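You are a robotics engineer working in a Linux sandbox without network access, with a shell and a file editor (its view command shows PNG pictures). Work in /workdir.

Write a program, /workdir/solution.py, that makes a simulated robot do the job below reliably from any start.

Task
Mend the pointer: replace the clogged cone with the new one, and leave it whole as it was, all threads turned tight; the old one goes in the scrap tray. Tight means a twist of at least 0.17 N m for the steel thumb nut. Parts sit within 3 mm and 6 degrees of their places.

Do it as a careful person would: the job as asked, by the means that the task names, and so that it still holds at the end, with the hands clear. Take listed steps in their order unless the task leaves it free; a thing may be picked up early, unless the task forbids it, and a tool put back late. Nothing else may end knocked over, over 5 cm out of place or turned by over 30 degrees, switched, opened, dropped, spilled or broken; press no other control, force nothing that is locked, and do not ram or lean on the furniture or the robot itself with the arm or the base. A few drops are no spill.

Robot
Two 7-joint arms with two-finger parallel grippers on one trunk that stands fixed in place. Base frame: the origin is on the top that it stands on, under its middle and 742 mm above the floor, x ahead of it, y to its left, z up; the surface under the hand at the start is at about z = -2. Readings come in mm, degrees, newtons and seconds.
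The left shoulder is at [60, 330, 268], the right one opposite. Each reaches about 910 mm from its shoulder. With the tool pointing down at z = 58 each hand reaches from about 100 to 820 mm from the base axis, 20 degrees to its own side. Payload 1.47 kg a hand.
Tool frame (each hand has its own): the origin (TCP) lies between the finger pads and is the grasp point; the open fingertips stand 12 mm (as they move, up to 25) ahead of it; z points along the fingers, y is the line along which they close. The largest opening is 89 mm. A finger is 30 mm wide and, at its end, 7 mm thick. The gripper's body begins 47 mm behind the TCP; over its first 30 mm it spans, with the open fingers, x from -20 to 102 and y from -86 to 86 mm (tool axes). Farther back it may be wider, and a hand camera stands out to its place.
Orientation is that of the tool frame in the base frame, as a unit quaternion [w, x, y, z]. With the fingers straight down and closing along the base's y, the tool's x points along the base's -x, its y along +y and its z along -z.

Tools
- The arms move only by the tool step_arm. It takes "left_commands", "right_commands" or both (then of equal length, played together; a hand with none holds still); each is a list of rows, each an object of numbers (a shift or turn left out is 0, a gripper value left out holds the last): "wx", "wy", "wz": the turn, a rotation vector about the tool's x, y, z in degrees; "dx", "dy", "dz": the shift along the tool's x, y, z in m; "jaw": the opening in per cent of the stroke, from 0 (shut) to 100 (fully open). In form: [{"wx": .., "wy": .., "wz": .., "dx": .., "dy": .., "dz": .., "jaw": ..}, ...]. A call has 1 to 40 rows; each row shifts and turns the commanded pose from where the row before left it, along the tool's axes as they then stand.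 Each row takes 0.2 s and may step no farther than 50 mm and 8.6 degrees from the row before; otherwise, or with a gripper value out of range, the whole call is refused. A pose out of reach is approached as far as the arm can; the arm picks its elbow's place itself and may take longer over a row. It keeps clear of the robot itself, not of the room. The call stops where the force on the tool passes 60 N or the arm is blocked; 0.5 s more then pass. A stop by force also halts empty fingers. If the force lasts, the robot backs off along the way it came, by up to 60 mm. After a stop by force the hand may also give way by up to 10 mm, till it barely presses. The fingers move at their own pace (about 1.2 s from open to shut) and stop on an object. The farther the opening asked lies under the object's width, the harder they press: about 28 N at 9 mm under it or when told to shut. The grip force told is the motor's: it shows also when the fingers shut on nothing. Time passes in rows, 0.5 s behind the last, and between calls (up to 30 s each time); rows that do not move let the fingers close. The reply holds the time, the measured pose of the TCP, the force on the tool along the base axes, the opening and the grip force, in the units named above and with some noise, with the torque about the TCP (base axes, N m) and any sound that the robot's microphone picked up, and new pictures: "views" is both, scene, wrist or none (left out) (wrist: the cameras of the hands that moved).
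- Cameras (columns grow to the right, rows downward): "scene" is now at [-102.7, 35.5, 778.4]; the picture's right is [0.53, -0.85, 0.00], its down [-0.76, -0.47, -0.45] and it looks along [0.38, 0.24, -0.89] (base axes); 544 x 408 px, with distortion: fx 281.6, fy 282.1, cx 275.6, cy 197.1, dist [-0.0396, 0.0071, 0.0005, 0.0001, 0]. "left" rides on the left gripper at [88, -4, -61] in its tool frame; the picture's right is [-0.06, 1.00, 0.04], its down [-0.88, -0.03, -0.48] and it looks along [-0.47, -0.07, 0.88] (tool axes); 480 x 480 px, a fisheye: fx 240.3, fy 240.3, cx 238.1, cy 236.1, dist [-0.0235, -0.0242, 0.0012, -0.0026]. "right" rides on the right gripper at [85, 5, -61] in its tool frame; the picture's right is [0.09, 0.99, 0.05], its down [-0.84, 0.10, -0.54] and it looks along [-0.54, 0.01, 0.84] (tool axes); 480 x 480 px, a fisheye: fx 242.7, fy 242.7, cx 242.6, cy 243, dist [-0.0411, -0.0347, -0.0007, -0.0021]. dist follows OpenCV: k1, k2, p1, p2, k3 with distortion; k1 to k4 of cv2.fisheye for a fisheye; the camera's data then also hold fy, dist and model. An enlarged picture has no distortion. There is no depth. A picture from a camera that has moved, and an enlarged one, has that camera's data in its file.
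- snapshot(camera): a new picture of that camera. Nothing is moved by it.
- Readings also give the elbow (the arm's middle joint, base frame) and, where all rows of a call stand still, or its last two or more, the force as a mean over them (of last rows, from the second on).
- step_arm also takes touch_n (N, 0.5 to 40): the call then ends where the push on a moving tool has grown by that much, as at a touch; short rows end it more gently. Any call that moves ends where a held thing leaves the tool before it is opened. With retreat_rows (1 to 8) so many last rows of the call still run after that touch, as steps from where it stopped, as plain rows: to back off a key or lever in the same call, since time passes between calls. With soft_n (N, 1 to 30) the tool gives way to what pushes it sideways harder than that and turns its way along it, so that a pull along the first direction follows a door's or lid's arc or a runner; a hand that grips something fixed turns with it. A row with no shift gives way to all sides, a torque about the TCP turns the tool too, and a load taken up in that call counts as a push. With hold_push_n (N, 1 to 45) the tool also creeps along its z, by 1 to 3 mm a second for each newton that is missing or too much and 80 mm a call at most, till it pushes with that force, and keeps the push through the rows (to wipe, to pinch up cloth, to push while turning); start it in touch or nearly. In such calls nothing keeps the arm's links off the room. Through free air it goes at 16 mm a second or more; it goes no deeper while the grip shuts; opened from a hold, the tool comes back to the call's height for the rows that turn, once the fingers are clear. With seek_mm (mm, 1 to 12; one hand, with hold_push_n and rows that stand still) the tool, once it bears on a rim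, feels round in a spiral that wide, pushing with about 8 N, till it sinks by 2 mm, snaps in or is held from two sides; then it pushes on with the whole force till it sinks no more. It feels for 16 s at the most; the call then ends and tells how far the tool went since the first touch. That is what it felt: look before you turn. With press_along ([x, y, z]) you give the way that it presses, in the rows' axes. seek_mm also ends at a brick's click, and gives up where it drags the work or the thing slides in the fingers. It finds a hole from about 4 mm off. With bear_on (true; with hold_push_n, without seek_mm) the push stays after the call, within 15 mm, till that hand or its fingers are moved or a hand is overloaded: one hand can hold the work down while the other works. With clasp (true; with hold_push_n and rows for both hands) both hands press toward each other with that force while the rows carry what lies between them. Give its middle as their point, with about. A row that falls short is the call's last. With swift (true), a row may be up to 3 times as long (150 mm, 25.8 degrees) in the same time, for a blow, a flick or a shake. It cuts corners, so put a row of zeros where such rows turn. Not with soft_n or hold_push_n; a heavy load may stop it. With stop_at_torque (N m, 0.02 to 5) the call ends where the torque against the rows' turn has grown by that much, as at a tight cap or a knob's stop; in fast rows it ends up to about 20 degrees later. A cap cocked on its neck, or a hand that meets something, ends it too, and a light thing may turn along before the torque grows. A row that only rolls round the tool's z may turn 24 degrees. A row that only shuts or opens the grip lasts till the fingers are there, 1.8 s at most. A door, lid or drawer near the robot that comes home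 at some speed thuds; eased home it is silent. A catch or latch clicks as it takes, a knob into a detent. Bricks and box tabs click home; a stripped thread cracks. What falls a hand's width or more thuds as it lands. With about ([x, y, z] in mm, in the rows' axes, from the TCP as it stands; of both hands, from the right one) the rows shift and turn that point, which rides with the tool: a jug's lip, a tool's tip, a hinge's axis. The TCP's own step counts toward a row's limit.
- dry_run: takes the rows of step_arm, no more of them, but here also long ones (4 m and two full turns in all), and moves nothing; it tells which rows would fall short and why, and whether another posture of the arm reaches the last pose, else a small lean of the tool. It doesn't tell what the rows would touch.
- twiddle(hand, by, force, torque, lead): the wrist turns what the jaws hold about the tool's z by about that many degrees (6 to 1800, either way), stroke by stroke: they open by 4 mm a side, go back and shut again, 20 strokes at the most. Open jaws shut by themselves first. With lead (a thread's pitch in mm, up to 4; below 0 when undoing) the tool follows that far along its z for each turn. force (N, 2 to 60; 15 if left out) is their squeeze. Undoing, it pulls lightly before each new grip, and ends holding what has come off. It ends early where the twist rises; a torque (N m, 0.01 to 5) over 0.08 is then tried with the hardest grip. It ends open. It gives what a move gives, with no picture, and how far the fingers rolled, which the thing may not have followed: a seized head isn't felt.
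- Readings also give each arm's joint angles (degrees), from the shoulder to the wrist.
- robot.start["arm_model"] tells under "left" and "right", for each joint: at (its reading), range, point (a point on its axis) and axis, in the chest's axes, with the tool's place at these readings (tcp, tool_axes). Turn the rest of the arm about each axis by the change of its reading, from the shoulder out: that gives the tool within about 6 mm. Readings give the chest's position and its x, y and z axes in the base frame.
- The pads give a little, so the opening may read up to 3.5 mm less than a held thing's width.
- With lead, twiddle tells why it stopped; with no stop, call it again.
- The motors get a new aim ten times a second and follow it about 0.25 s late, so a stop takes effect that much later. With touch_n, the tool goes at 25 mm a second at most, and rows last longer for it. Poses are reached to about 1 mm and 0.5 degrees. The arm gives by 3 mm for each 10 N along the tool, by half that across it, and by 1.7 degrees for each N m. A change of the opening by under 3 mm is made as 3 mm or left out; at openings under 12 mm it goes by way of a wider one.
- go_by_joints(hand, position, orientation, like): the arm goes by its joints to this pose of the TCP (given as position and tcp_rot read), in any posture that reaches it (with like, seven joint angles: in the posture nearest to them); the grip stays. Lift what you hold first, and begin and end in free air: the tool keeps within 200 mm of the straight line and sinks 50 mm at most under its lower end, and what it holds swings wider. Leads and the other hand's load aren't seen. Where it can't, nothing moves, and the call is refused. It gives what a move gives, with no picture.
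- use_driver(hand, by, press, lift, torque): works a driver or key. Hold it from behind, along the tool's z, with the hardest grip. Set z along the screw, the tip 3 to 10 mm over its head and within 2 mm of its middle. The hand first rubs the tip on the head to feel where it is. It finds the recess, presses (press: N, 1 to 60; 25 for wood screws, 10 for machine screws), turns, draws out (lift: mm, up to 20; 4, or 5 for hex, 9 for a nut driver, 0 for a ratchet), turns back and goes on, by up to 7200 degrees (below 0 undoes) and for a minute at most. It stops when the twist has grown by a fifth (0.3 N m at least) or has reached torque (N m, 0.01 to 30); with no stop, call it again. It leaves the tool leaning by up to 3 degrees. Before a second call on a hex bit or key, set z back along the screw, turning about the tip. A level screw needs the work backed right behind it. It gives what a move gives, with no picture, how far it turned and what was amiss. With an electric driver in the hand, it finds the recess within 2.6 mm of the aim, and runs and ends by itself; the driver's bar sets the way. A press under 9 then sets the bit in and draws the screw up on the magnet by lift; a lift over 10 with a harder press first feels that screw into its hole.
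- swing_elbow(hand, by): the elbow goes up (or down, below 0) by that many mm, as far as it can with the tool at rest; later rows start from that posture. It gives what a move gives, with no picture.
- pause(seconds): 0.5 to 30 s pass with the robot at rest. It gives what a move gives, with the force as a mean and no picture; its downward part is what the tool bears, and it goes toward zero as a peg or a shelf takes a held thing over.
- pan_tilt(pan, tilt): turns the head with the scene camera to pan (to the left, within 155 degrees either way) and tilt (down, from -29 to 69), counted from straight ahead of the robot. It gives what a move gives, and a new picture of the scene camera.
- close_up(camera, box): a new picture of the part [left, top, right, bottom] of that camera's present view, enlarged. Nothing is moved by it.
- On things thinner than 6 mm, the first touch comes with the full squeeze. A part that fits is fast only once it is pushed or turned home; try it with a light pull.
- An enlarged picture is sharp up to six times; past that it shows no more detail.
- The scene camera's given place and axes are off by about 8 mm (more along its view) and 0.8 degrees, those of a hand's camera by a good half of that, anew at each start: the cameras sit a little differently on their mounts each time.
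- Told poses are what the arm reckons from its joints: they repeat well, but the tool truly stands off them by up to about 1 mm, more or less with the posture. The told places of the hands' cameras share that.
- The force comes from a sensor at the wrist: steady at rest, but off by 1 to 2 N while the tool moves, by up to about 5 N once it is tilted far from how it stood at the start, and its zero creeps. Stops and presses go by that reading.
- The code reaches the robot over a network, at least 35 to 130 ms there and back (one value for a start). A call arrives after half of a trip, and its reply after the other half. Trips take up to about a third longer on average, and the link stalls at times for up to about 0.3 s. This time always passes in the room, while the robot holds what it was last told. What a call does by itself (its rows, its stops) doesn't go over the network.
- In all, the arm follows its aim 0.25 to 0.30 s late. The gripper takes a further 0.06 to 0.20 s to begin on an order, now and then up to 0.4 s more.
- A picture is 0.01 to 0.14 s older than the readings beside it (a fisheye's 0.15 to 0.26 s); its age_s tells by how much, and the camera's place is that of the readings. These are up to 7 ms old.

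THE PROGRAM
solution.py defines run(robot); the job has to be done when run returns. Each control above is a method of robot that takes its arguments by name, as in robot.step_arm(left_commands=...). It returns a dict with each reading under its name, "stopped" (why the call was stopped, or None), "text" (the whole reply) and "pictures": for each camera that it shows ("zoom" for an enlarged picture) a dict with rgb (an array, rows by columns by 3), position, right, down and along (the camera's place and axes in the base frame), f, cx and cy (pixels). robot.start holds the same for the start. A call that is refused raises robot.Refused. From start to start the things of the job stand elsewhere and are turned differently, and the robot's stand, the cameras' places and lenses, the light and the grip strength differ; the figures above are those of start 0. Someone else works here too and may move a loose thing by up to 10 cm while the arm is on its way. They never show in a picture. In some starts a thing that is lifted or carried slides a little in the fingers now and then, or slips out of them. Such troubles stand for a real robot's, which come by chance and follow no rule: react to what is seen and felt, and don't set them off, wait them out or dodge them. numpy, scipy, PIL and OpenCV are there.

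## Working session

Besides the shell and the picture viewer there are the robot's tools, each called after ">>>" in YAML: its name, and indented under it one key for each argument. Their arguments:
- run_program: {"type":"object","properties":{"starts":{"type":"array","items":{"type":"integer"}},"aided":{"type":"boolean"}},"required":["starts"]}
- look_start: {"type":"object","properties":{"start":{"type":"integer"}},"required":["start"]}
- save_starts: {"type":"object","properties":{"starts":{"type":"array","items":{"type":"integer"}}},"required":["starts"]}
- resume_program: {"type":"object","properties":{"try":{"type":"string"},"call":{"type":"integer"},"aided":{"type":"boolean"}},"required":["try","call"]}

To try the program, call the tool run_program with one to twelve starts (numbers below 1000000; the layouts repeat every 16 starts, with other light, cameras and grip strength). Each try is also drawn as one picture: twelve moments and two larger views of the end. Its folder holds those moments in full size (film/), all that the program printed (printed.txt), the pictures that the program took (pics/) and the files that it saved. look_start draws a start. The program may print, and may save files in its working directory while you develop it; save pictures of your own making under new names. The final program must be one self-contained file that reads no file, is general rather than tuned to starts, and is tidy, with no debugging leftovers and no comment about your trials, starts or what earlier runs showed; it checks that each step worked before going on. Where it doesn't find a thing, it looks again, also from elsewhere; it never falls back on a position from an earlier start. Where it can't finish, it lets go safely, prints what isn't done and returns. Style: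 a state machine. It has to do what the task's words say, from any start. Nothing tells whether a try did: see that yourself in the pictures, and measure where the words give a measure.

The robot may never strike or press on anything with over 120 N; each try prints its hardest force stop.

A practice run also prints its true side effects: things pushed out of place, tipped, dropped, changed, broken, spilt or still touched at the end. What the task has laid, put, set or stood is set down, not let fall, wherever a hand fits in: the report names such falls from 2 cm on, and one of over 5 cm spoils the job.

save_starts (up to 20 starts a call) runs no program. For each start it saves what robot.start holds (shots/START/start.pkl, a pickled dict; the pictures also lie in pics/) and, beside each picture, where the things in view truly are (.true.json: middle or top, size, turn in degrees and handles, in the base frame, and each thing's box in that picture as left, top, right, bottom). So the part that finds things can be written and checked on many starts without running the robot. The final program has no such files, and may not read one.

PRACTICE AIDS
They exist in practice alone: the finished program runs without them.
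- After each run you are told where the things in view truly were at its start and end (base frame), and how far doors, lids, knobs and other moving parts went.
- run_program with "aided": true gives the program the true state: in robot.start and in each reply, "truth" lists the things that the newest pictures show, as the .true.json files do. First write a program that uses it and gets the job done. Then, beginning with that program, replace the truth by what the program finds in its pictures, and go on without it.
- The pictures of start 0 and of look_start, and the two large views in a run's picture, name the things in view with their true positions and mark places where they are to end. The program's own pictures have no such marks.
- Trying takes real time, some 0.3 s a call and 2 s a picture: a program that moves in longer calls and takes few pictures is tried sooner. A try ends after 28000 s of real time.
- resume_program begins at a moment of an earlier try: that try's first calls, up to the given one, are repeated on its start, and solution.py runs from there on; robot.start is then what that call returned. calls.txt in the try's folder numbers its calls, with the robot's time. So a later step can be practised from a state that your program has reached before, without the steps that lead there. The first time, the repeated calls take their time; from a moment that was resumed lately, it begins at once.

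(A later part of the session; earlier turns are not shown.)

```bash
cd /workdir && cat src/c_vision.py src/d_shapes.py
```

```text
# ---------------------------------------------------------------- pictures

class View:
    """A picture with its camera; tool is the pose of the hand that carries the camera."""

    def __init__(self, picture, tool=None):
        self.picture, self.tool = picture, tool
        self.told_eye = np.array(picture["position"], float)
        self.told_axes = np.stack([picture[k] for k in ("right", "down", "along")], 1)
        self.correct(np.zeros(6))
        self.tones = np.log(cv2.GaussianBlur(np.float32(picture["rgb"]), (0, 0), 0.8) + 25)
        self.clear = np.zeros(self.tones.shape[:2], np.uint8)
        self.clear[3:-3, 3:-3] = 1
        if picture.get("model") == "fisheye":
            rows, columns = np.indices(self.clear.shape)
            rim = 0.47 * min(self.clear.shape)
            self.clear[np.hypot(columns - picture["cx"], rows - picture["cy"]) > rim] = 0
        self.fields = {}

    def correct(self, mount):
        """Applies the error of the camera's mount: a shift and a turn in the tool's axes."""
        axes = np.eye(3) if self.tool is None else self.tool[1]
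        self.eye = self.told_eye + axes @ mount[:3]
        self.axes = turned(axes @ mount[3:]) @ self.told_axes

    def project(self, points):
        x, y, z = np.moveaxis((points - self.eye) @ self.axes, -1, 0)
        picture = self.picture
        k = picture.get("dist")
        if picture.get("model") == "fisheye":
            r = np.hypot(x, y) + 1e-9
            angle = np.minimum(np.arctan2(r, z), 1.3)
            gain = angle * np.polyval([k[3], k[2], k[1], k[0], 1], angle ** 2) / r
        else:
            gain = 1 / np.maximum(z, 1)
            if k is not None:
                gain = gain * np.polyval([k[1], k[0], 1], np.minimum((x * x + y * y) * gain ** 2, 3))
        return np.stack([picture["f"] * x * gain + picture["cx"],
                         picture.get("fy", picture["f"]) * y * gain + picture["cy"]], -1) - 0.5

    def pixels_per_mm(self, point):
        return self.picture["f"] / np.linalg.norm(point - self.eye)

    def hide(self, corners):
        """Marks what lies behind a convex body as unseen."""
        outline = cv2.convexHull(np.int32(np.clip(self.project(corners), -2e4, 2e4)))
        cv2.fillConvexPoly(self.clear, outline, 0)

    def pick(self, image, pixels):
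        """The image's values at the nearest pixels; the border stands for all outside."""
        height, width = self.clear.shape
        columns = np.clip(pixels[..., 0] + 0.5, 0, width - 1).astype(int)
        rows = np.clip(pixels[..., 1] + 0.5, 0, height - 1).astype(int)
        return image[rows, columns]

    def sees(self, points):
        return self.pick(self.clear, self.project(points)) > 0

    @cached_property
    def blue(self):
        """Blue against red."""
        return np.log(cv2.GaussianBlur(np.float32(self.picture["rgb"]), (0, 0), 1) + 6) @ [-1, 0, 1]

    @cached_property
    def level(self):
        """The blue that parts the table from grey things."""
        values = self.blue[self.clear > 0]
        level = np.percentile(values, [20, 90]).mean()
        for _ in range(4):
            level = (np.median(values[values < level]) + np.median(values[values >= level])) / 2
        return level

    @cached_property
    def bare(self):
        """The pixels that show the bare table."""
        return ndimage.binary_opening((self.blue > self.level) & (self.clear > 0), iterations=1)

    def normals(self, points, tangents):
        along = self.project(points + 0.1 * tangents) - self.project(points)
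        along /= np.linalg.norm(along, axis=-1, keepdims=True) + 1e-9
        return along[..., ::-1] * [1, -1]

    def field(self, slack):
        """Edge directions as doubled angles, of size near 1 within slack pixels of any edge."""
        slack = max(0.5, round(2 * slack) / 2)
        if slack not in self.fields:
            smooth = cv2.GaussianBlur(self.tones, (0, 0), 0.6 * slack)
            gradient = (cv2.Sobel(smooth, -1, 1, 0) + 1j * cv2.Sobel(smooth, -1, 0, 1)) / 8
            floor = (0.035 / np.hypot(0.6 * slack, 1.2)) ** 2
            self.fields[slack] = (gradient ** 2).sum(2) / ((np.abs(gradient) ** 2).sum(2) + floor)
        return self.fields[slack]

    def agreement(self, points, tangents, shifts, slack_mm):
        """For each shift of an outline: how well it lies on edges (0 to 1), and the share seen."""
        normals = self.normals(points, tangents)
        pixels = self.project(points + shifts[:, None])
        field = self.field(slack_mm * self.pixels_per_mm(points.mean(0)))
        seen = self.pick(self.clear, pixels)
        match = (self.pick(field, pixels) * (normals[:, 0] - 1j * normals[:, 1]) ** 2).real
        return (match * seen).mean(1), seen.mean(1)

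    def edges_near(self, points, tangents, reach):
        """The picture's edges within reach pixels of an outline: pixels, normals, which exist."""
        pixels, normals = self.project(points), self.normals(points, tangents)
        steps = np.arange(-np.ceil(reach) - 1, np.ceil(reach) + 1.1, 0.5)
        line = pixels[:, None] + steps[:, None] * normals[:, None]
        beside = (normals[:, ::-1] * [1, -1])[:, None]
        tones = sum(cv2.remap(self.tones, np.float32(line + k * beside), None, cv2.INTER_CUBIC,
                              borderMode=cv2.BORDER_REPLICATE) for k in (-1.5, 0, 1.5)) / 3
        light = np.exp(tones - tones.mean(1, keepdims=True))
        slope = np.linalg.norm(light[:, 2:] - light[:, :-2], axis=2)
        before, here, after = slope[:, :-2], slope[:, 1:-1], slope[:, 2:]
        peaks = (here >= before) & (here > after) & (here > 0.018)
        merit = peaks * np.sqrt(here) / (1 + (steps[2:-2] / reach) ** 2)
        best = np.arange(len(points)), merit.argmax(1)
        bend = np.minimum(before[best] - 2 * here[best] + after[best], -1e-9)
        offset = steps[2:-2][best[1]] + np.clip((before[best] - after[best]) / bend / 4, -0.3, 0.3)
        found = (merit[best] > 0) & (self.pick(self.clear, pixels) > 0)
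        return pixels + offset[:, None] * normals, normals, found


class Shape:
    """A body of revolution: its profile (radius, height) and the circles that show as edges.

    A part also has the height of its seat in the pointer, that of the fingertips on it, that of a
    crest which stands on its top, and the tilts at which it can lie still.
    """

    def __init__(self, name, profile, creases, seat=0.0, hold=0.0, crest=0.0, rests=(0,)):
        self.name, self.seat, self.hold, self.crest, self.rests = name, seat, hold, crest, rests
        self.profile = np.array(profile, float)
        self.creases = np.array(creases, float).reshape(-1, 2)
        self.radius, self.height = self.profile.max(0)
        self.waist = self.profile[self.profile[:, 0] == self.radius, 1].mean()
        rims = [r * heading(np.arange(0, 360, 20)) + z * UP for r, z in self.profile]
        self.surface = np.vstack([*rims, 0 * UP, self.height * UP])

    def under(self, other, slack=0.0):
        """This body with a part on its seat, or by slack above it."""
        own, seat = self.profile, other.seat + slack
        lift, top = [0, seat], seat + other.height
        below = (own[:, 1] < seat) | ((own[:, 1] == seat) & (own[:, 0] > other.profile[0, 0]))
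        profile = [own[below], other.profile + lift]
        if self.height > top:
            profile += [[(np.interp(top, own[:, 1], own[:, 0]), top)], own[own[:, 1] > top]]
        shown = (self.creases[:, 1] <= seat) | (self.creases[:, 1] > top)
        creases = np.vstack([self.creases[shown], other.creases + lift])
        return Shape(self.name, np.vstack(profile), creases, crest=other.crest)

    def girth(self, z):
        """The radius at a height; 0 above and below the body."""
        return np.interp(z, *self.profile.T[::-1], left=0, right=0)

    def ring(self, margin):
        """Points on the table all round the body."""
        return (self.radius + margin) * heading(np.arange(0, 360, 20))

    def outline(self, eye):
        """Points and tangents of the edges seen from eye, all in the body's own frame."""
        profile = np.vstack([(0, 0), self.profile, (0, self.height)])
        run = np.diff(profile, axis=0)
        far, toward = np.hypot(eye[0], eye[1]) + 1e-6, azimuth(eye)
        # A band of the surface faces the eye where gain * cos(angle from the eye) > bound.
        gain = run[:, 1] * far
        bound = run[:, 1] * profile[:-1, 0] + run[:, 0] * (eye[2] - profile[:-1, 1])
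        angles = np.arange(3.75, 360, 7.5)
        faces = gain[:, None] * np.cos(np.radians(angles)) > bound[:, None]
        circles = {tuple(corner): angles[faces[i] != faces[i + 1]]
                   for i, corner in enumerate(self.profile)}
        circles.update({tuple(crease): angles for crease in self.creases})
        points = [r * heading(toward + a) + z * UP for (r, z), a in circles.items()]
        tangents = [heading(toward + a + 90) for a in circles.values()]
        for i in np.flatnonzero(np.abs(bound) < np.abs(gain)):
            length = np.linalg.norm(run[i])
            count = int(length / 2.5 + 0.5)
            along = profile[i] + (np.arange(count)[:, None] + 0.5) / max(count, 1) * run[i]
            for side in (1, -1):
                out = heading(toward + side * np.degrees(np.arccos(bound[i] / gain[i])))
                points.append(along @ [out, UP])
                tangents.append(np.tile(run[i] @ [out, UP] / length, (count, 1)))
        points, tangents = np.vstack(points), np.vstack(tangents)
        rays = (eye - points) / np.linalg.norm(eye - points, axis=1, keepdims=True)
        path = points[:, None] + np.arange(0, self.height + self.radius, 1.5)[:, None] * rays[:, None]
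        inside = apart(path, 0) < self.girth(path[..., 2]) - 0.15
        seen = ~inside[:, 1:].any(1)
        return points[seen], tangents[seen]


class Rim:
    """The rim of an oblong tray."""

    crest = 0.0

    def __init__(self, name, length, width, height):
        self.name, self.radius, self.height = name, np.hypot(length, width) / 2, height
        corners = np.array([(a * length / 2, b * width / 2, height)
                            for a, b in ((1, 1), (-1, 1), (-1, -1), (1, -1))])
        self.surface = np.vstack([corners, corners - height * UP])
        sides = np.roll(corners, -1, 0) - corners
        shares = np.linspace(0.12, 0.88, 16)
        self.points = np.vstack([corners + share * sides for share in shares])
        self.tangents = np.tile(sides / np.linalg.norm(sides, axis=1)[:, None], (len(shares), 1))

    def ring(self, margin):
        return self.points * (1, 1, 0) + margin * np.cross(self.tangents, UP)

    def outline(self, eye):
        return self.points, self.tangents


class Body:
    """A shape at a place (the middle of its foot), with a size factor and axes."""

    def __init__(self, shape, place, size=1.0, axes=None):
        self.shape, self.place, self.size = shape, np.array(place, float), size
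        self.axes = np.eye(3) if axes is None else axes
        self.support = 0.0

    def point(self, local):
        return self.place + self.size * np.asarray(local) @ self.axes.T

    @property
    def middle(self):
        return self.point(UP * self.shape.height / 2)

    @property
    def top(self):
        return self.point(UP * self.shape.height)

    @property
    def tilt(self):
        return np.degrees(np.arccos(np.clip(self.axes[2, 2], -1, 1)))

    @property
    def surface(self):
        return self.point(self.shape.surface)

    @property
    def bottom(self):
        """The point under its middle that is as low as the body reaches."""
        return at_height(self.middle, self.surface[:, 2].min())

    def local_outline(self, view):
        return self.shape.outline((view.eye - self.place) @ self.axes / self.size)

    def outline(self, view):
        points, tangents = self.local_outline(view)
        return self.point(points), tangents @ self.axes.T

    def changed(self, by):
        """A copy changed by a shift (3), a growth (1) and a turn about its middle (3)."""
        body = Body(self.shape, self.place + by[:3], self.size * (1 + by[3]), self.axes)
        if np.any(by[4:7]):
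            middle = body.middle
            body.axes = turned(by[4:7]) @ self.axes
            body.place += middle - body.middle
        return body

    def moved_to(self, place):
        return Body(self.shape, place, self.size, self.axes)

    def lying(self, spot, tilt, toward):
        """A copy that rests on a spot, its top tilted toward an azimuth."""
        body = Body(self.shape, spot, self.size, turned(toward * UP) @ turned((0, tilt, 0)))
        return body.moved_to(2 * spot - body.bottom)

    def carried(self, before, after):
        """Where the body is once the tool has gone from one pose to another."""
        turn = after[1] @ before[1].T
        return Body(self.shape, after[0] + turn @ (self.place - before[0]), self.size,
                    turn @ self.axes)


def freedoms(*sizes):
    """Rows for fit: each of the changes by itself, left out where its size is 0."""
    rows = np.diag(np.r_[sizes, np.zeros(max(7 - len(sizes), 0))])
    return rows[rows.any(1)]


def fit(body, views, freedom, reaches=(2.0, 1.0, 0.5, 0.4), mount=None):
    """Fits a body's outline to the edges in the views; returns the fitted body.

    The rows of freedom are the changes that are allowed, each as large as it is likely to be:
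    seven columns as in Body.changed and, with mount, six more that refine it in place.
    The body's support is the share of its visible outline that lies on edges.
    """
    total = np.zeros(len(freedom))
    for reach in reaches:
        matches = []
        for view in views:
            local, tangents = body.local_outline(view)
            density = view.pixels_per_mm(body.middle)
            pixels, normals, found = view.edges_near(body.point(local), tangents @ body.axes.T,
                                                     max(reach * density, 1.5))
            tolerance = max(0.3 * reach * density, 0.45)
            matches.append((view, local[found], pixels[found], normals[found] / tolerance,
                            max(view.sees(body.point(local)).sum(), 0.4 * len(local))))

        def misses(step):
            change = step @ freedom
            trial, gaps = body.changed(change), []
            for view, local, pixels, normals, _ in matches:
                if mount is not None:
                    view.correct(mount + change[7:])
                gaps.append(((view.project(trial.point(local)) - pixels) * normals).sum(1))
            return gaps

        gaps = np.concatenate(misses(0 * total))
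        slopes = np.stack([(np.concatenate(misses(0.01 * unit)) - gaps) / 0.01
                           for unit in np.eye(len(total))], 1)
        step = 0 * total
        for _ in range(8):
            weighted = slopes.T * 0.25 / (1 + (gaps + slopes @ step) ** 2)
            step = -np.linalg.solve(weighted @ slopes + np.eye(len(total)), weighted @ gaps + total)
        supports = [(np.abs(gap) < 2).sum() / match[-1] for gap, match in zip(misses(step), matches)]
        total += step
        body = body.changed(step @ freedom)
        body.support = np.mean(supports)
        if mount is not None:
            mount += (step @ freedom)[7:]
    return body


def agreement(body, views, places, slack, least_seen=0.6):
    """How well the body's outline lies on the views' edges at each of the places (0 to 1)."""
    totals = np.zeros((2, len(places)))
    tiles = np.round((places - places.mean(0)) / 70)
    for tile in np.unique(tiles, axis=0):
        chosen = (tiles == tile).all(1)
        trial = body.moved_to(places[chosen].mean(0))
        for view in views:
            totals[:, chosen] += view.agreement(*trial.outline(view), places[chosen] - trial.place,
                                                slack)
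    return totals[0] / np.maximum(totals[1], least_seen)


def presence(body, views, places):
    """For each of the places, the share of the body that shows something other than bare table."""
    inner = (body.surface[::5] + body.middle) / 2 - body.place + places[:, None]
    seen, bare = np.sum([[view.pick(layer, view.project(inner)).mean(1)
                          for layer in (view.clear, view.bare)] for view in views], axis=0)
    return (seen - bare) / np.maximum(seen, 1)


# ---------------------------------------------------------------- the things, in mm at size 1

FLANGE, BOSS, SPINDLE = 21.0, 29.0, 87.0
PITCH, THREAD = 1.25, 7.7
BASE = Shape("pointer", [(47.5, 0), (47.9, 2.5), (47.9, 12), (38.4, FLANGE), (24, FLANGE), (24, 27.5),
                         (22.5, BOSS), (3.9, BOSS), (3.9, 85.8), (2.8, SPINDLE)],
             [(22.5, BOSS), (2.8, SPINDLE)])
OLD, NEW = (Shape(name, [(18.3, 0), (18.3, 10.5), (14.45, 30.2)],
                  [(14.45, 30.2), (6.25, 30.2), (4.2, 30.2), (18.3, 0), (4.2, 0)],
                  seat=BOSS, hold=2.5, rests=(0, 101, 180))
            for name in ("clogged cone", "new cone"))
COLLAR = Shape("collar", [(10.9, 0), (11.3, 0.5), (11.3, 14.5), (10.8, 15)],
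               [(10.8, 15), (4.6, 15), (10.9, 0), (4.6, 0)], seat=59.2, hold=2.5, rests=(0, 90))
NUT = Shape("nut", [(7.5, 0), (7.5, 5), (12.5, 5), (12.5, 14), (11.5, 15)],
            [(11.5, 15), (4.2, 15), (12.5, 5), (7.5, 0), (4.2, 0)],
            seat=74.2, hold=4.5, rests=(0, 45, 90, 180))
HOOD = Shape("hood", [(27, 0), (27, 71.5), (26.5, 73.7), (25, 75.4), (23, 76), (12, 76.9)], [(27, 0)],
             seat=FLANGE, hold=48, crest=14, rests=(0, 90))
TUBE, TUBE_OFFSET = Shape("tube", [(6.05, 0), (6.05, 13.4), (5.4, 14)], [(4.2, 14)]), 15.0
TIP = Shape("spindle's tip", [(3.9, 0), (3.9, 8.8), (2.8, 10)], [(2.8, 10)], seat=SPINDLE - 10)
TRAY = Rim("scrap tray", 115, 95, 27)
```

```bash
cd /workdir && cat src/e_table.py
```

```text
# ---------------------------------------------------------------- the table

class Table:
    """A map made from wide views: where the table is bare, and where tall things or walls rise."""

    CELL, CORNER, COUNT = 5.0, np.array([-250.0, -450.0]), (230, 300)

    def __init__(self, views, z):
        self.views, self.z = views, z
        grid = self.CORNER + self.CELL * np.moveaxis(np.indices(self.COUNT), 0, -1)
        self.cells = np.dstack([grid, np.full(self.COUNT, z)])
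        patches, _ = ndimage.label(np.any([v.pick(v.bare, v.project(self.cells)) for v in views], 0))
        if not patches.any():
            raise Trouble("the table is not seen")
        bare = patches == np.bincount(patches[patches > 0]).argmax()
        top = np.zeros(self.COUNT, np.uint8)
        cv2.fillConvexPoly(top, cv2.convexHull(cv2.findNonZero(np.uint8(bare))), 1)
        self.room = self.depth(bare)
        self.to_wall = self.depth(top > 0)
        self.to_tall = self.depth(bare | (self.depth(self.room > -75) > 95))

    def depth(self, mask):
        """How deep each cell lies inside the mask; below zero outside it."""
        return self.CELL * (ndimage.distance_transform_edt(mask) - ndimage.distance_transform_edt(~mask))

    def at(self, layer, points):
        index = np.moveaxis((points[..., :2] - self.CORNER) / self.CELL, -1, 0)
        return ndimage.map_coordinates(layer, index.reshape(2, -1), order=1,
                                       mode="nearest").reshape(index.shape[1:])

    def likeness(self, body, places):
        """How much each place looks like the body standing free on the table (0 to 1)."""
        def bare_share(margin):
            ring = body.point(body.shape.ring(margin)) - body.place
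            return (self.at(self.room, places[:, None] + ring) > 0).mean(1)

        alone = np.minimum(bare_share(18) / 0.6, 1) * np.minimum(1.4 - bare_share(-10), 1)
        return alone * agreement(body, self.views, places, 4.0)

    def blueness(self, patches):
        """For each patch of points, the least blueness that a view shows there."""
        return np.min([np.median(view.pick((view.blue - view.level) * view.clear, view.project(patches)),
                                 axis=-1) for view in self.views], axis=0)
```

```bash
cd /workdir && cat src/f_bench.py
```

```text
class Eye:
    """The camera on the working hand."""

    def __init__(self, arm):
        self.arm, self.mount = arm, np.zeros(6)
        self.first = View(arm.robot.start["pictures"][arm.side], arm.pose)

    def view(self, picture, load):
        place, axes = self.arm.pose
        view = View(picture, (place, axes))
        view.correct(self.mount)
        half, tip = self.arm.width / 2, tip_lead(self.arm.width) + 2
        for side in (1, -1):
            finger = [(x, side * (half + y), z) for x in (-17, 17)
                      for y, z in ((-1.5, tip), (12, tip), (-1.5, -45), (55, -30))]
            view.hide(place + finger @ axes.T)
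        if load is not None:
            view.hide(load.changed(np.array([0, 0, 0, 0.08])).surface)
        return view

    def wide(self, load=None):
        """A whole picture; load is a held body that is in the way."""
        side = self.arm.side
        return self.view(self.arm.call("snapshot", camera=side)["pictures"][side], load)

    def close(self, point, reach, load=None):
        """An enlarged picture of what lies within reach of a point."""
        (place, axes), (first_place, first_axes) = self.arm.pose, self.first.tool
        point = first_place + first_axes @ axes.T @ (point - place)
        self.first.correct(self.mount)
        frame = np.array(self.first.clear.shape[::-1])
        half = np.clip(reach * self.first.pixels_per_mm(point), frame.min() / 12, frame.min() / 3)
        middle = np.clip(self.first.project(point), half, frame - half)
        box = [int(edge) for edge in np.r_[middle - half, middle + half]]
        return self.view(self.arm.call("close_up", camera=self.arm.side, box=box)["pictures"]["zoom"],
                         load)


# ---------------------------------------------------------------- getting about and looking

class Bench:
    """Where things are, and how the working hand gets to them and finds them."""

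    TOOL = np.zeros(3), np.eye(3)
    SURVEYS = (12, -22, -56), (-70, -40, -5, 30), (50, 12, -22, -56, -80)
    LOW, HIGH = 40.0, 335.0         # over the small things, and over everything on the table
    ROOMY = 192.0                   # nearer than this to the arm's foot, the hand cannot turn
    TALL_LEAN = heading(0) / 3      # a standing leaflet leans away from the robot

    def __init__(self, robot):
        readings = dict(robot.start)
        self.hand = Arm(robot, "left", readings)
        self.holder = Holder(Arm(robot, "right", readings))
        self.eye = Eye(self.hand)
        self.table, self.view, self.ever_bare = None, None, False
        self.z, self.size = 0.0, 1.0
        self.bodies = {}        # what stands on the table
        self.blocked = []       # places and yaws at which the hand has met something
        self.stray = None       # a part that has to be looked for, as it was last known
        self.grip = None        # the held body, in the tool's frame

    @property
    def load(self):
        return self.grip and self.grip.carried(self.TOOL, self.hand.pose)

    def overhang(self):
        """How far the fingers or their load reach below the TCP."""
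        return max(25, self.grip.surface[:, 2].max()) if self.grip else 25

    def clearance(self, points, but=None):
        """The least gap between the points (last axes) and the things, the walls and the arm's post."""
        table, height = self.table, points[..., 2] - self.z
        gaps = [table.at(table.to_wall, points) + 10,
                np.maximum(table.at(table.to_tall, points - height[..., None] * self.TALL_LEAN),
                           height - 300),
                apart(points, self.hand.foot) - 75]
        for thing, body in self.bodies.items():
            if thing is TRAY:
                beside = self.past_tray(points)
                beside = np.maximum(beside, np.minimum(-beside - 6, 6))
            else:
                girth = body.shape.girth(np.clip(height - 10, 6, body.shape.height - 6))
                beside = apart(points, body.place) - girth
            if thing is not but:
                gaps.append(np.maximum(beside, points[..., 2] - body.top[2] - body.shape.crest))
        return np.min(gaps, axis=(0, -1))

    def yaws(self, p, opening, but=None):
        """The yaws that the hand can take at p, and the room that each leaves it."""
        reach, bearing = self.hand.polar(p)
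        yaws = bearing + np.arange(*self.hand.rolls(reach))
        points = p + np.array([hand_points(opening) @ downward(yaw).T for yaw in yaws])
        gaps = self.clearance(points, but)
        if p[2] < self.z + 45 and not self.in_tray(p):
            gaps = np.minimum(gaps, self.table.at(self.table.room, points[:, :8]).min(1) + 14)
        for place, yaw in self.blocked:
            if apart(place, p) < 30:
                gaps -= np.maximum(25 - abs(wrap(yaws - yaw)) / 2, 0)
        return yaws, gaps

    def best_yaw(self, p, opening, but=None, wish=None):
        """The yaw nearest to the wish that leaves the hand room at p."""
        yaws, gaps = self.yaws(p, opening, but)
        wish = self.hand.polar(p)[1] - 100 if wish is None else wish
        return yaws[np.argmax(np.minimum(gaps, 18) - 0.1 * abs(wrap(yaws - wish)))]

    def past_tray(self, points):
        """How far points lie outside the tray's rim."""
        tray = self.bodies[TRAY]
        return (np.abs((points - tray.place) @ tray.axes) - TRAY.surface[0])[..., :2].max(-1)

    def in_tray(self, points):
        return self.past_tray(points) < 0

    def ground(self, p):
        """The spot under a point, on the table or on the tray's floor."""
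        return at_height(p, self.z + (3.5 if self.in_tray(p) else 0))

    def awkwardness(self, places):
        """How far places lie outside the region in which both hands can work on the pointer."""
        return (np.maximum(self.ROOMY - self.hand.polar(places)[0], 0)
                + np.maximum(self.holder.arm.polar(places)[0] - Holder.SPAN, 0))

    def work_place(self):
        """The nearest free place in that region."""
        here = self.bodies[BASE].place
        places = here + disc(150, 2)
        rims = places[:, None] + BASE.ring(8)
        taken = (self.table.at(self.table.room, rims) < 0) & (apart(rims, here) > BASE.radius + 15)
        return places[np.argmin(apart(places, here) + 10 * self.awkwardness(places) + 30 * taken.sum(1))]

    def free_spots(self, part, goal, nearest=185):
        """Bare places, the best first, to set a part down on its way to a goal."""
        hand, table = self.hand, self.table
        spots = table.cells[::3, ::3][table.room[::3, ::3] > part.radius + 20]
        reach, bearing = hand.polar(spots)
        onward = np.max([np.minimum(posture.margin(reach, bearing) - 12,
                                    posture.margin(*hand.polar(goal))) for posture in Posture], axis=0)
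        wrists = spots + 130 * heading(bearing - 25) + 220 * UP
        margins = [hand.posture.margin(reach, bearing) - 12, onward, reach - nearest, 450 - reach,
                   self.clearance(wrists[:, None]) - 15, apart(spots, 0) - 190]
        if part is HOOD:
            margins.append((apart(spots, self.holder.lair(self.bodies[BASE])) - 160) / 2)
        for thing, body in self.bodies.items():
            wanted = 120 if {HOOD, BASE, TRAY} & {part, thing} else 68
            margins.append((apart(spots, body.place) - wanted) / 2)
        want = -np.minimum(margins, 0).sum(0)
        cost = (apart(spots, goal) + 40 * want - 2 * np.minimum(table.at(table.to_tall, spots), 130)
                - 8 * np.minimum(table.at(table.room, spots), part.radius + 40))
        return spots[want < 45][np.argsort(cost[want < 45])]

    def parking_spot(self, part, goal, nearest=185):
        for spot in self.free_spots(part, goal, nearest):
            if self.yaws(spot + (part.hold + 23) * UP, 2 * part.radius + 18)[1][-125:].max() > 14:
                return spot
        raise Trouble(f"no free place is seen for the {part.name}")

    def leaning_spot(self, lean):
        """A spot and a yaw for setting the load down with the hand leaning far over, or None."""
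        hand, table, part = self.hand, self.table, self.grip.shape
        ring = heading(np.arange(0, 360, 30))
        outside = np.vstack([hand_points(hand.width + 14), 115 * ring[ring[:, 0] > -0.6] - 250 * UP,
                             *(55 * ring - back * UP for back in range(85, 330, 30))]) @ lean.T
        for spot in self.free_spots(part, hand.aim)[:400:3]:
            for yaw in hand.polar(spot)[1] - np.array([90, 60, 120, 270, 300, 240]):
                points = spot + 22 * UP + outside @ downward(yaw).T
                low = points[points[:, 2] < self.z + 45]
                if (hand.roll(spot, yaw) > hand.rolls(300)[0] and self.clearance(points) > 12
                        and table.at(table.room, low).min() > 8
                        and hand.reaches(hand.path(spot + 100 * UP, yaw, 60)[::-2][::-1]
                                         + [(spot + z * UP, downward(yaw) @ lean) for z in (100, 10)])):
                    return spot, yaw
        return None

    def rise(self, z=None):
        """Lifts the hand straight up, by default till it clears the pointer."""
        z = self.z + 130 + self.overhang() if z is None else z
        if self.hand.aim[2] < z - 1:
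            self.hand.move(at_height(self.hand.aim, z), step=20)

    def suits(self, place):
        return self.hand.posture.margin(*self.hand.polar(place)) > -5

    def suit_posture(self, *places):
        """Changes the arm's posture if the places need it, and another one suits them all."""
        margins = {posture: posture.margin(*self.hand.polar(np.array(places))).min()
                   for posture in Posture}
        if margins[self.hand.posture] < 0 < max(margins.values()) and not self.grip:
            self.change_posture(max(margins, key=margins.get))

    def change_posture(self, posture):
        """High over the table, puts the arm's present posture in order, then goes into another."""
        hand = self.hand

        def station(kind):
            return hand.foot + (300 if kind is Posture.PLAIN else 230) * heading(-45) + 330 * UP

        present = hand.posture
        self.rise()
        hand.sweep(station(present), -135)
        for kind in [present] if posture is present else [present, posture]:
            hand.take_posture(station(kind), downward(-135), kind.value)

    def carry(self, p, yaw):
        """Takes the load over a place, nowhere higher than it has to be."""
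        hand = self.hand
        sag = (0, 0, self.grip.shape.height - self.grip.shape.hold - 8)      # as far as it might slide
        outside = np.vstack([hand_points(hand.width), self.grip.surface, self.grip.surface + sag])
        heights = self.z + self.overhang() + np.arange(self.LOW, 170, 5)
        poses, least = [(hand.aim, hand.aim_axes)] * 3 + hand.path(p, yaw, 20), []
        for point, axes in poses:
            points = at_height(point, 0) + outside @ axes.T + heights[:, None, None] * UP
            least.append(heights[np.minimum(self.clearance(points), 12).argmax()])
        rows = []
        for (point, axes), z in zip(poses, ndimage.maximum_filter1d(least, 3)):
            rows += hand.rows_to(at_height(point, z), axes, 25)
        hand.glide(rows)

    def travel(self, p, yaw, opening=None, ahead=0.0, z=None):
        """Takes the hand over a place, or some way ahead of it."""
        hand = self.hand
        self.suit_posture(p)
        p = p + ahead * heading(yaw)
        if self.grip:
            self.carry(p, yaw)
            return
        self.rise()
        z = self.z + 155 if z is None else z
        if hand.aim[2] > z + 60:
            reach, bearing = hand.polar(p)
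            hand.sweep(hand.foot + max(reach, 225) * heading(bearing) + (z + 40) * UP, yaw, opening)
        hand.sweep(at_height(p, z), yaw, opening)

    def survey(self, bearings):
        """Maps the table from high above, at some bearings from the arm's foot."""
        hand, views = self.hand, []
        self.holder.withdraw()
        self.rise()
        for bearing in bearings:
            p, yaw = hand.foot + 300 * heading(bearing) + self.HIGH * UP, bearing - 90
            if bearing < 15 or self.clearance(p + hand_points(89) @ downward(yaw).T) > 60:
                hand.sweep(p, yaw)
                views.append(self.eye.wide(self.load))
        self.table = Table(views, self.z)
        self.ever_bare = self.ever_bare | (self.table.room > 0)

    def remap(self):
        """Draws the map anew once the camera's mount and the table's height are better known."""
        for view in self.table.views:
            view.correct(self.eye.mount)
        self.table = Table(self.table.views, self.z)

    def recognise(self, thing, shape):
        """Picks a thing out on the map; tells whether it is there."""
        table = self.table
        reach = apart(table.cells, self.hand.foot)
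        places = table.cells[(table.room < 10) & (table.room > -shape.radius - 30)
                             & (table.to_wall > 10) & (reach > 100) & (reach < 620)
                             & (apart(table.cells, 0) > 100)]
        for other, body in self.bodies.items():
            if other is not thing:
                places = places[apart(places, body.place) > 0.6 * (shape.radius + body.shape.radius)]
        trials = [Body(shape, places[0], self.size, turned(yaw * UP))
                  for yaw in (range(0, 180, 10) if thing is TRAY else [0])]
        scores = np.array([table.likeness(trial, places) for trial in trials])
        if thing is NEW:
            scores *= table.blueness(places[:, None] + shape.ring(-7) + 25 * UP) < -0.4
        trial, place = np.unravel_index(scores.argmax(), scores.shape)
        if scores.max() < (0.3 if thing is NEW else 0.5):
            return False
        self.bodies[thing] = trials[trial].moved_to(places[place])
        return True

    def search(self, thing, shape):
        """Looks for a thing all over the table, if need be from more and more places."""
        for bearings in self.SURVEYS:
            self.survey(bearings)
            if self.recognise(thing, shape):
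                return
        raise Trouble(f"the {thing.name} is not found")

    def hide_known(self, views):
        """Marks what lies behind the known things as unseen."""
        for thing, body in self.bodies.items():
            local = body.shape.surface
            surface = body.point(local + 2 * heading(azimuth(local)))
            upper = (local[:, 2] > FLANGE) | (apart(local, 0) < 30) | (thing is not BASE)
            for view in views if thing is not TRAY else ():
                view.hide(surface[upper])
                view.hide(surface[local[:, 2] <= FLANGE])

    def identify(self, part, spot, views):
        """The part as it best fits the views near a spot, in any way that it can lie; or None."""
        guesses, shifts = [], disc(28, 1.5)
        for tilt in part.rests:
            for toward in range(0, 360, 15 if tilt % 180 else 360):
                body = Body(part, spot, self.size).lying(spot, tilt, toward)
                scores = agreement(body, views, body.place + shifts, 1.3, 1.3)
                guesses.append((scores.max() + (tilt == 0),
                                body.moved_to(body.place + shifts[scores.argmax()])))
        bodies = [fit(body, views, freedoms(2, 2, 0, 0, 0, 0, 8 * (1 < body.tilt < 179)))
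                  for _, body in sorted(guesses, key=lambda guess: guess[0])[-7:]]
        scores = [agreement(body, views, body.place[None], 0.6, 1.3)[0] + body.support
                  for body in bodies]
        body = bodies[np.argmax(scores)]
        red = np.median([view.pick(view.blue, view.project((body.surface + body.middle) / 2))
                         for view in views]) < views[0].level - 0.6
        DEBUG(locals())
        there = max(scores) + 0.3 * presence(body, views, body.place[None])[0] > 1.15
        return body if there and (part is HOOD or red == (part is NEW)) else None

    def hover(self, spot, roll):
        """Takes the empty hand to where it has a good view of a spot."""
        reach, bearing = self.hand.polar(spot)
        post = self.hand.foot + max(np.clip(230, reach - 40, reach + 40), 185) * heading(bearing)
        self.suit_posture(post)
        self.travel(post, self.best_yaw(post + 150 * UP, 70, wish=bearing + roll), 70)

    def examine(self, part, spot):
        """Looks how a part lies near a spot, from more sides if it fell; tells whether it is there."""
        spot, views = self.ground(spot), []
        self.bodies.pop(part, None)
        for rolls in ((-70, -150), (-110, -30)):
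            for roll in rolls:
                self.hover(spot, roll)
                views.append(self.eye.close(spot + 12 * UP, part.height / 2 + 40))
                views[-1].level = self.table.views[0].level
            self.hide_known(views)
            body = self.identify(part, spot, views)
            if not body or body.tilt < 20:
                break
        if body:
            self.bodies[part] = body
        return body is not None

    def suspects(self, part, last):
        """Places on the map where a lost part may be, and how likely each one is."""
        table, body = self.table, Body(part, last, self.size)
        self.hide_known(table.views)
        reach = apart(table.cells, self.hand.foot)
        places = table.cells[((table.depth(self.ever_bare) > -8) | self.in_tray(table.cells))
                             & (reach > 90) & (reach < 620)]
        scores = (agreement(body, table.views, places, 3.0, 1.0)
                  * np.clip(presence(body, table.views, places), 0.25, 0.6))
        return places, scores / (1 + (apart(places, last) / 250) ** 2)

    def retrace(self, part, last):
        """Finds a part that has fallen or was moved from its last place."""
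        if self.examine(part, last):
            return
        for bearings in self.SURVEYS:
            self.survey(sorted([*bearings, np.clip(self.hand.polar(last)[1] - 10, -80, 45)]))
            places, scores = self.suspects(part, last)
            for _ in range(3):
                spot = places[scores.argmax()]
                scores[apart(places, spot) < 22] = 0
                if self.examine(part, spot):
                    return
        raise Trouble(f"the {part.name} is not found")

    def look_at(self, thing, spread):
        """Measures a thing near its expected place; tells whether it is there."""
        body = self.bodies[thing]
        extent = np.hypot(body.shape.radius, 0.4 * body.shape.height) + spread
        self.view = view = self.eye.close(body.middle, 1.1 * extent, self.load)
        slack = 3.0 if thing is TRAY else 1.0
        places = body.place + disc(spread, slack)
        scores = agreement(body, [view], places, slack)
        body = body.moved_to(places[scores.argmax()])
        if thing is TRAY:
            body = fit(body, [view], freedoms(4, 4, 0, 0.03, 0, 0, 5), (8, 5, 3, 3))
        else:
            body = fit(body, [view], freedoms(2, 2))
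        if scores.max() < (0.3 if body.tilt > 20 else 0.45 if thing in (BASE, TRAY) else 0.6):
            return False
        self.bodies[thing] = body
        return True

    def visit(self, thing, height, opening, wish=None, ahead=0.0):
        """Hovers over a thing, wherever it has got to, turned for work at a height above it."""
        for _ in range(3):
            body = self.bodies[thing]
            self.suit_posture(body.place)
            self.travel(body.place, self.best_yaw(body.place + height * UP, opening, thing, wish),
                        opening, ahead)
            if self.look_at(thing, 15):
                return self.bodies[thing]
            if thing not in (BASE, TRAY):
                self.stray = self.bodies.pop(thing)
                break
            self.search(thing, body.shape)
        raise Trouble(f"the {thing.name} is not seen at its place")

    def tube_bearing(self, body, views=None):
        """The side of the hood's top on which its tube stands, by default in the last close picture."""
        bearings = np.arange(0, 360, 0.5)
        places = body.top + TUBE_OFFSET * self.size * heading(bearings)
        scores = agreement(Body(TUBE, body.top, self.size), views or [self.view], places, 1.0)
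        return bearings[ndimage.gaussian_filter1d(scores, 3, mode="wrap").argmax()]


class Holder:
    """The second hand, whose shut fingertips press on the flange of the pointer's base."""

    DIP, PUSH = 45.0, 30.0
    SPAN = 801.0        # how far from the arm's foot the pointer may stand, with some reserve

    def __init__(self, arm):
        self.arm, self.toward, self.stage, self.bearing = arm, None, None, False
        self.failed = []        # the sides from which it got no hold

    @property
    def way(self):
        """The way to push: the leaning arm yields unevenly, which makes the force upright."""
        return -UP * np.cos(np.radians(19)) - heading(self.toward) * np.sin(np.radians(19))

    def station(self, bearing, reach=340, z=Bench.HIGH):
        return self.arm.foot + reach * heading(bearing) + z * UP, leaning(bearing, self.DIP)

    def go(self, pose, joints):
        """Goes to a pose by the joints, or else in a straight line."""
        try:
            self.arm.take_posture(*pose, joints)
        except Trouble:
            self.arm.move(*pose)

    def rest(self, bearing=10):
        """Waits out of the way, with the wrist turned up and away from the mast."""
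        self.go(self.station(bearing), [bearing - 20, -35, 10, 135, -150, -38, 60])

    def prepare(self):
        self.arm.take_posture(self.arm.foot + 300 * heading(40) + (Bench.HIGH + 20) * UP,
                              downward(-20), [40, -35, 0, 130, 0, 82, -120])
        self.rest(40)
        self.arm.move(*self.station(10))
        self.rest()

    def pose(self, pointer, toward, gap, lift):
        """The tool's pose with its fingertips a gap off the pointer's side, and lifted off its flange."""
        axes = leaning(toward, self.DIP)
        stretch = np.clip(self.arm.polar(pointer.place)[0] - self.SPAN, 0, 7)
        wall = max(pointer.shape.girth(FLANGE + 10), 20 + stretch) * pointer.size
        tips = pointer.point(FLANGE * UP) - (wall + gap) * heading(toward) + (lift + 3.7) * UP
        return tips - tip_lead(0) * axes[:, 2], axes

    def lair(self, pointer):
        """The middle of the room that the hand takes up beside the pointer."""
        toward = self.arm.polar(pointer.place)[1]
        return pointer.place - 110 * heading(toward) + 30 * heading(toward + 90)

    def approach(self, pointer, toward):
        return [self.pose(pointer, toward, gap, lift) for gap, lift in ((30, 120), (20, 35), (0, -5))]

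    def choose_side(self, bench):
        """A direction that suits both arms and keeps the hand off the things around."""
        pointer, table = bench.bodies[BASE], bench.table
        natural, bearing = self.arm.polar(pointer.place)[1], bench.hand.polar(pointer.place)[1]

        def cost(toward):
            p, axes = self.pose(pointer, toward, 6, 0)
            points = p + hand_points(20)[8:] @ axes.T
            low_points = points[points[:, 2] < bench.z + 45]
            gap = min(bench.clearance(np.vstack([points, (points + points.mean(0)) / 2]), BASE),
                      table.at(table.room, low_points[apart(low_points, pointer.place) > 85]).min())
            roll = toward - 180 - bearing
            return (abs(toward - natural) + 2 * abs(roll - np.clip(roll, -130, -65))
                    + 2 * np.clip(8 - gap, 0, 16) + 30 * sum(abs(toward - np.array(self.failed)) < 8)
                    + 10 * max(110 - apart(points, bench.hand.foot).min(), 0))

        for toward in sorted(natural + np.arange(-25, 36, 5), key=cost):
            if self.arm.reaches(self.approach(pointer, toward)):
                return toward
        raise Trouble("the holding hand has no way to the base")

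    def apply(self, bench):
        arm, pointer = self.arm, bench.bodies[BASE]
        reach, bearing = arm.polar(pointer.place)
        bearing = min(bearing, 66)      # any farther round lies the other arm's shoulder
        self.stage, self.toward = self.station(bearing, min(reach - 130, 610), 210), bearing
        self.go(self.stage, [bearing, 30, 0, 110, -130, -20, 40])
        self.toward = self.choose_side(bench)
        self.failed.append(self.toward)

        def at(gap, lift):
            return self.pose(pointer, self.toward, gap, lift)[0]

        for pose in self.approach(pointer, self.toward)[:2]:
            arm.move(*pose, opening=0)
        arm.resync()
        tare = arm.force
        if arm.feel_to(at(10, 4), 5, force=6):
            raise Trouble("the holding hand met something above the base")
        # Brushing the hood and drawing back leaves the fingertips on the narrow flat of the flange.
        arm.play_freely(arm.rows_to(at(1.5, 4), step=2) + [{}, {}] + arm.rows_to(at(3.3, 4)))
        if not arm.feel_to(at(3.3, -5), 1):
            raise Trouble("the holding hand does not feel the base")
        self.bearing = True
        arm.play([{}] * 15, hold_push_n=self.PUSH, press_along=(self.way @ arm.axes).tolist(),
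                 bear_on=True)
        if (arm.force - tare)[2] < 0.7 * self.PUSH:
            raise Trouble("the holding hand has no firm purchase on the base")
        self.failed.pop()

    def withdraw(self):
        if self.stage is None:
            return
        arm, back = self.arm, -heading(self.toward)
        if self.bearing:
            self.bearing = False
            arm.move(arm.aim - 35 * self.way, step=5)
        arm.resync()
        with suppress(OutOfReach):
            arm.play_freely(arm.rows_to(at_height(arm.aim + 30 * back, max(arm.aim[2], 150)), step=20)
                            + arm.rows_to(*self.stage))
        self.rest()
        self.stage = None
```

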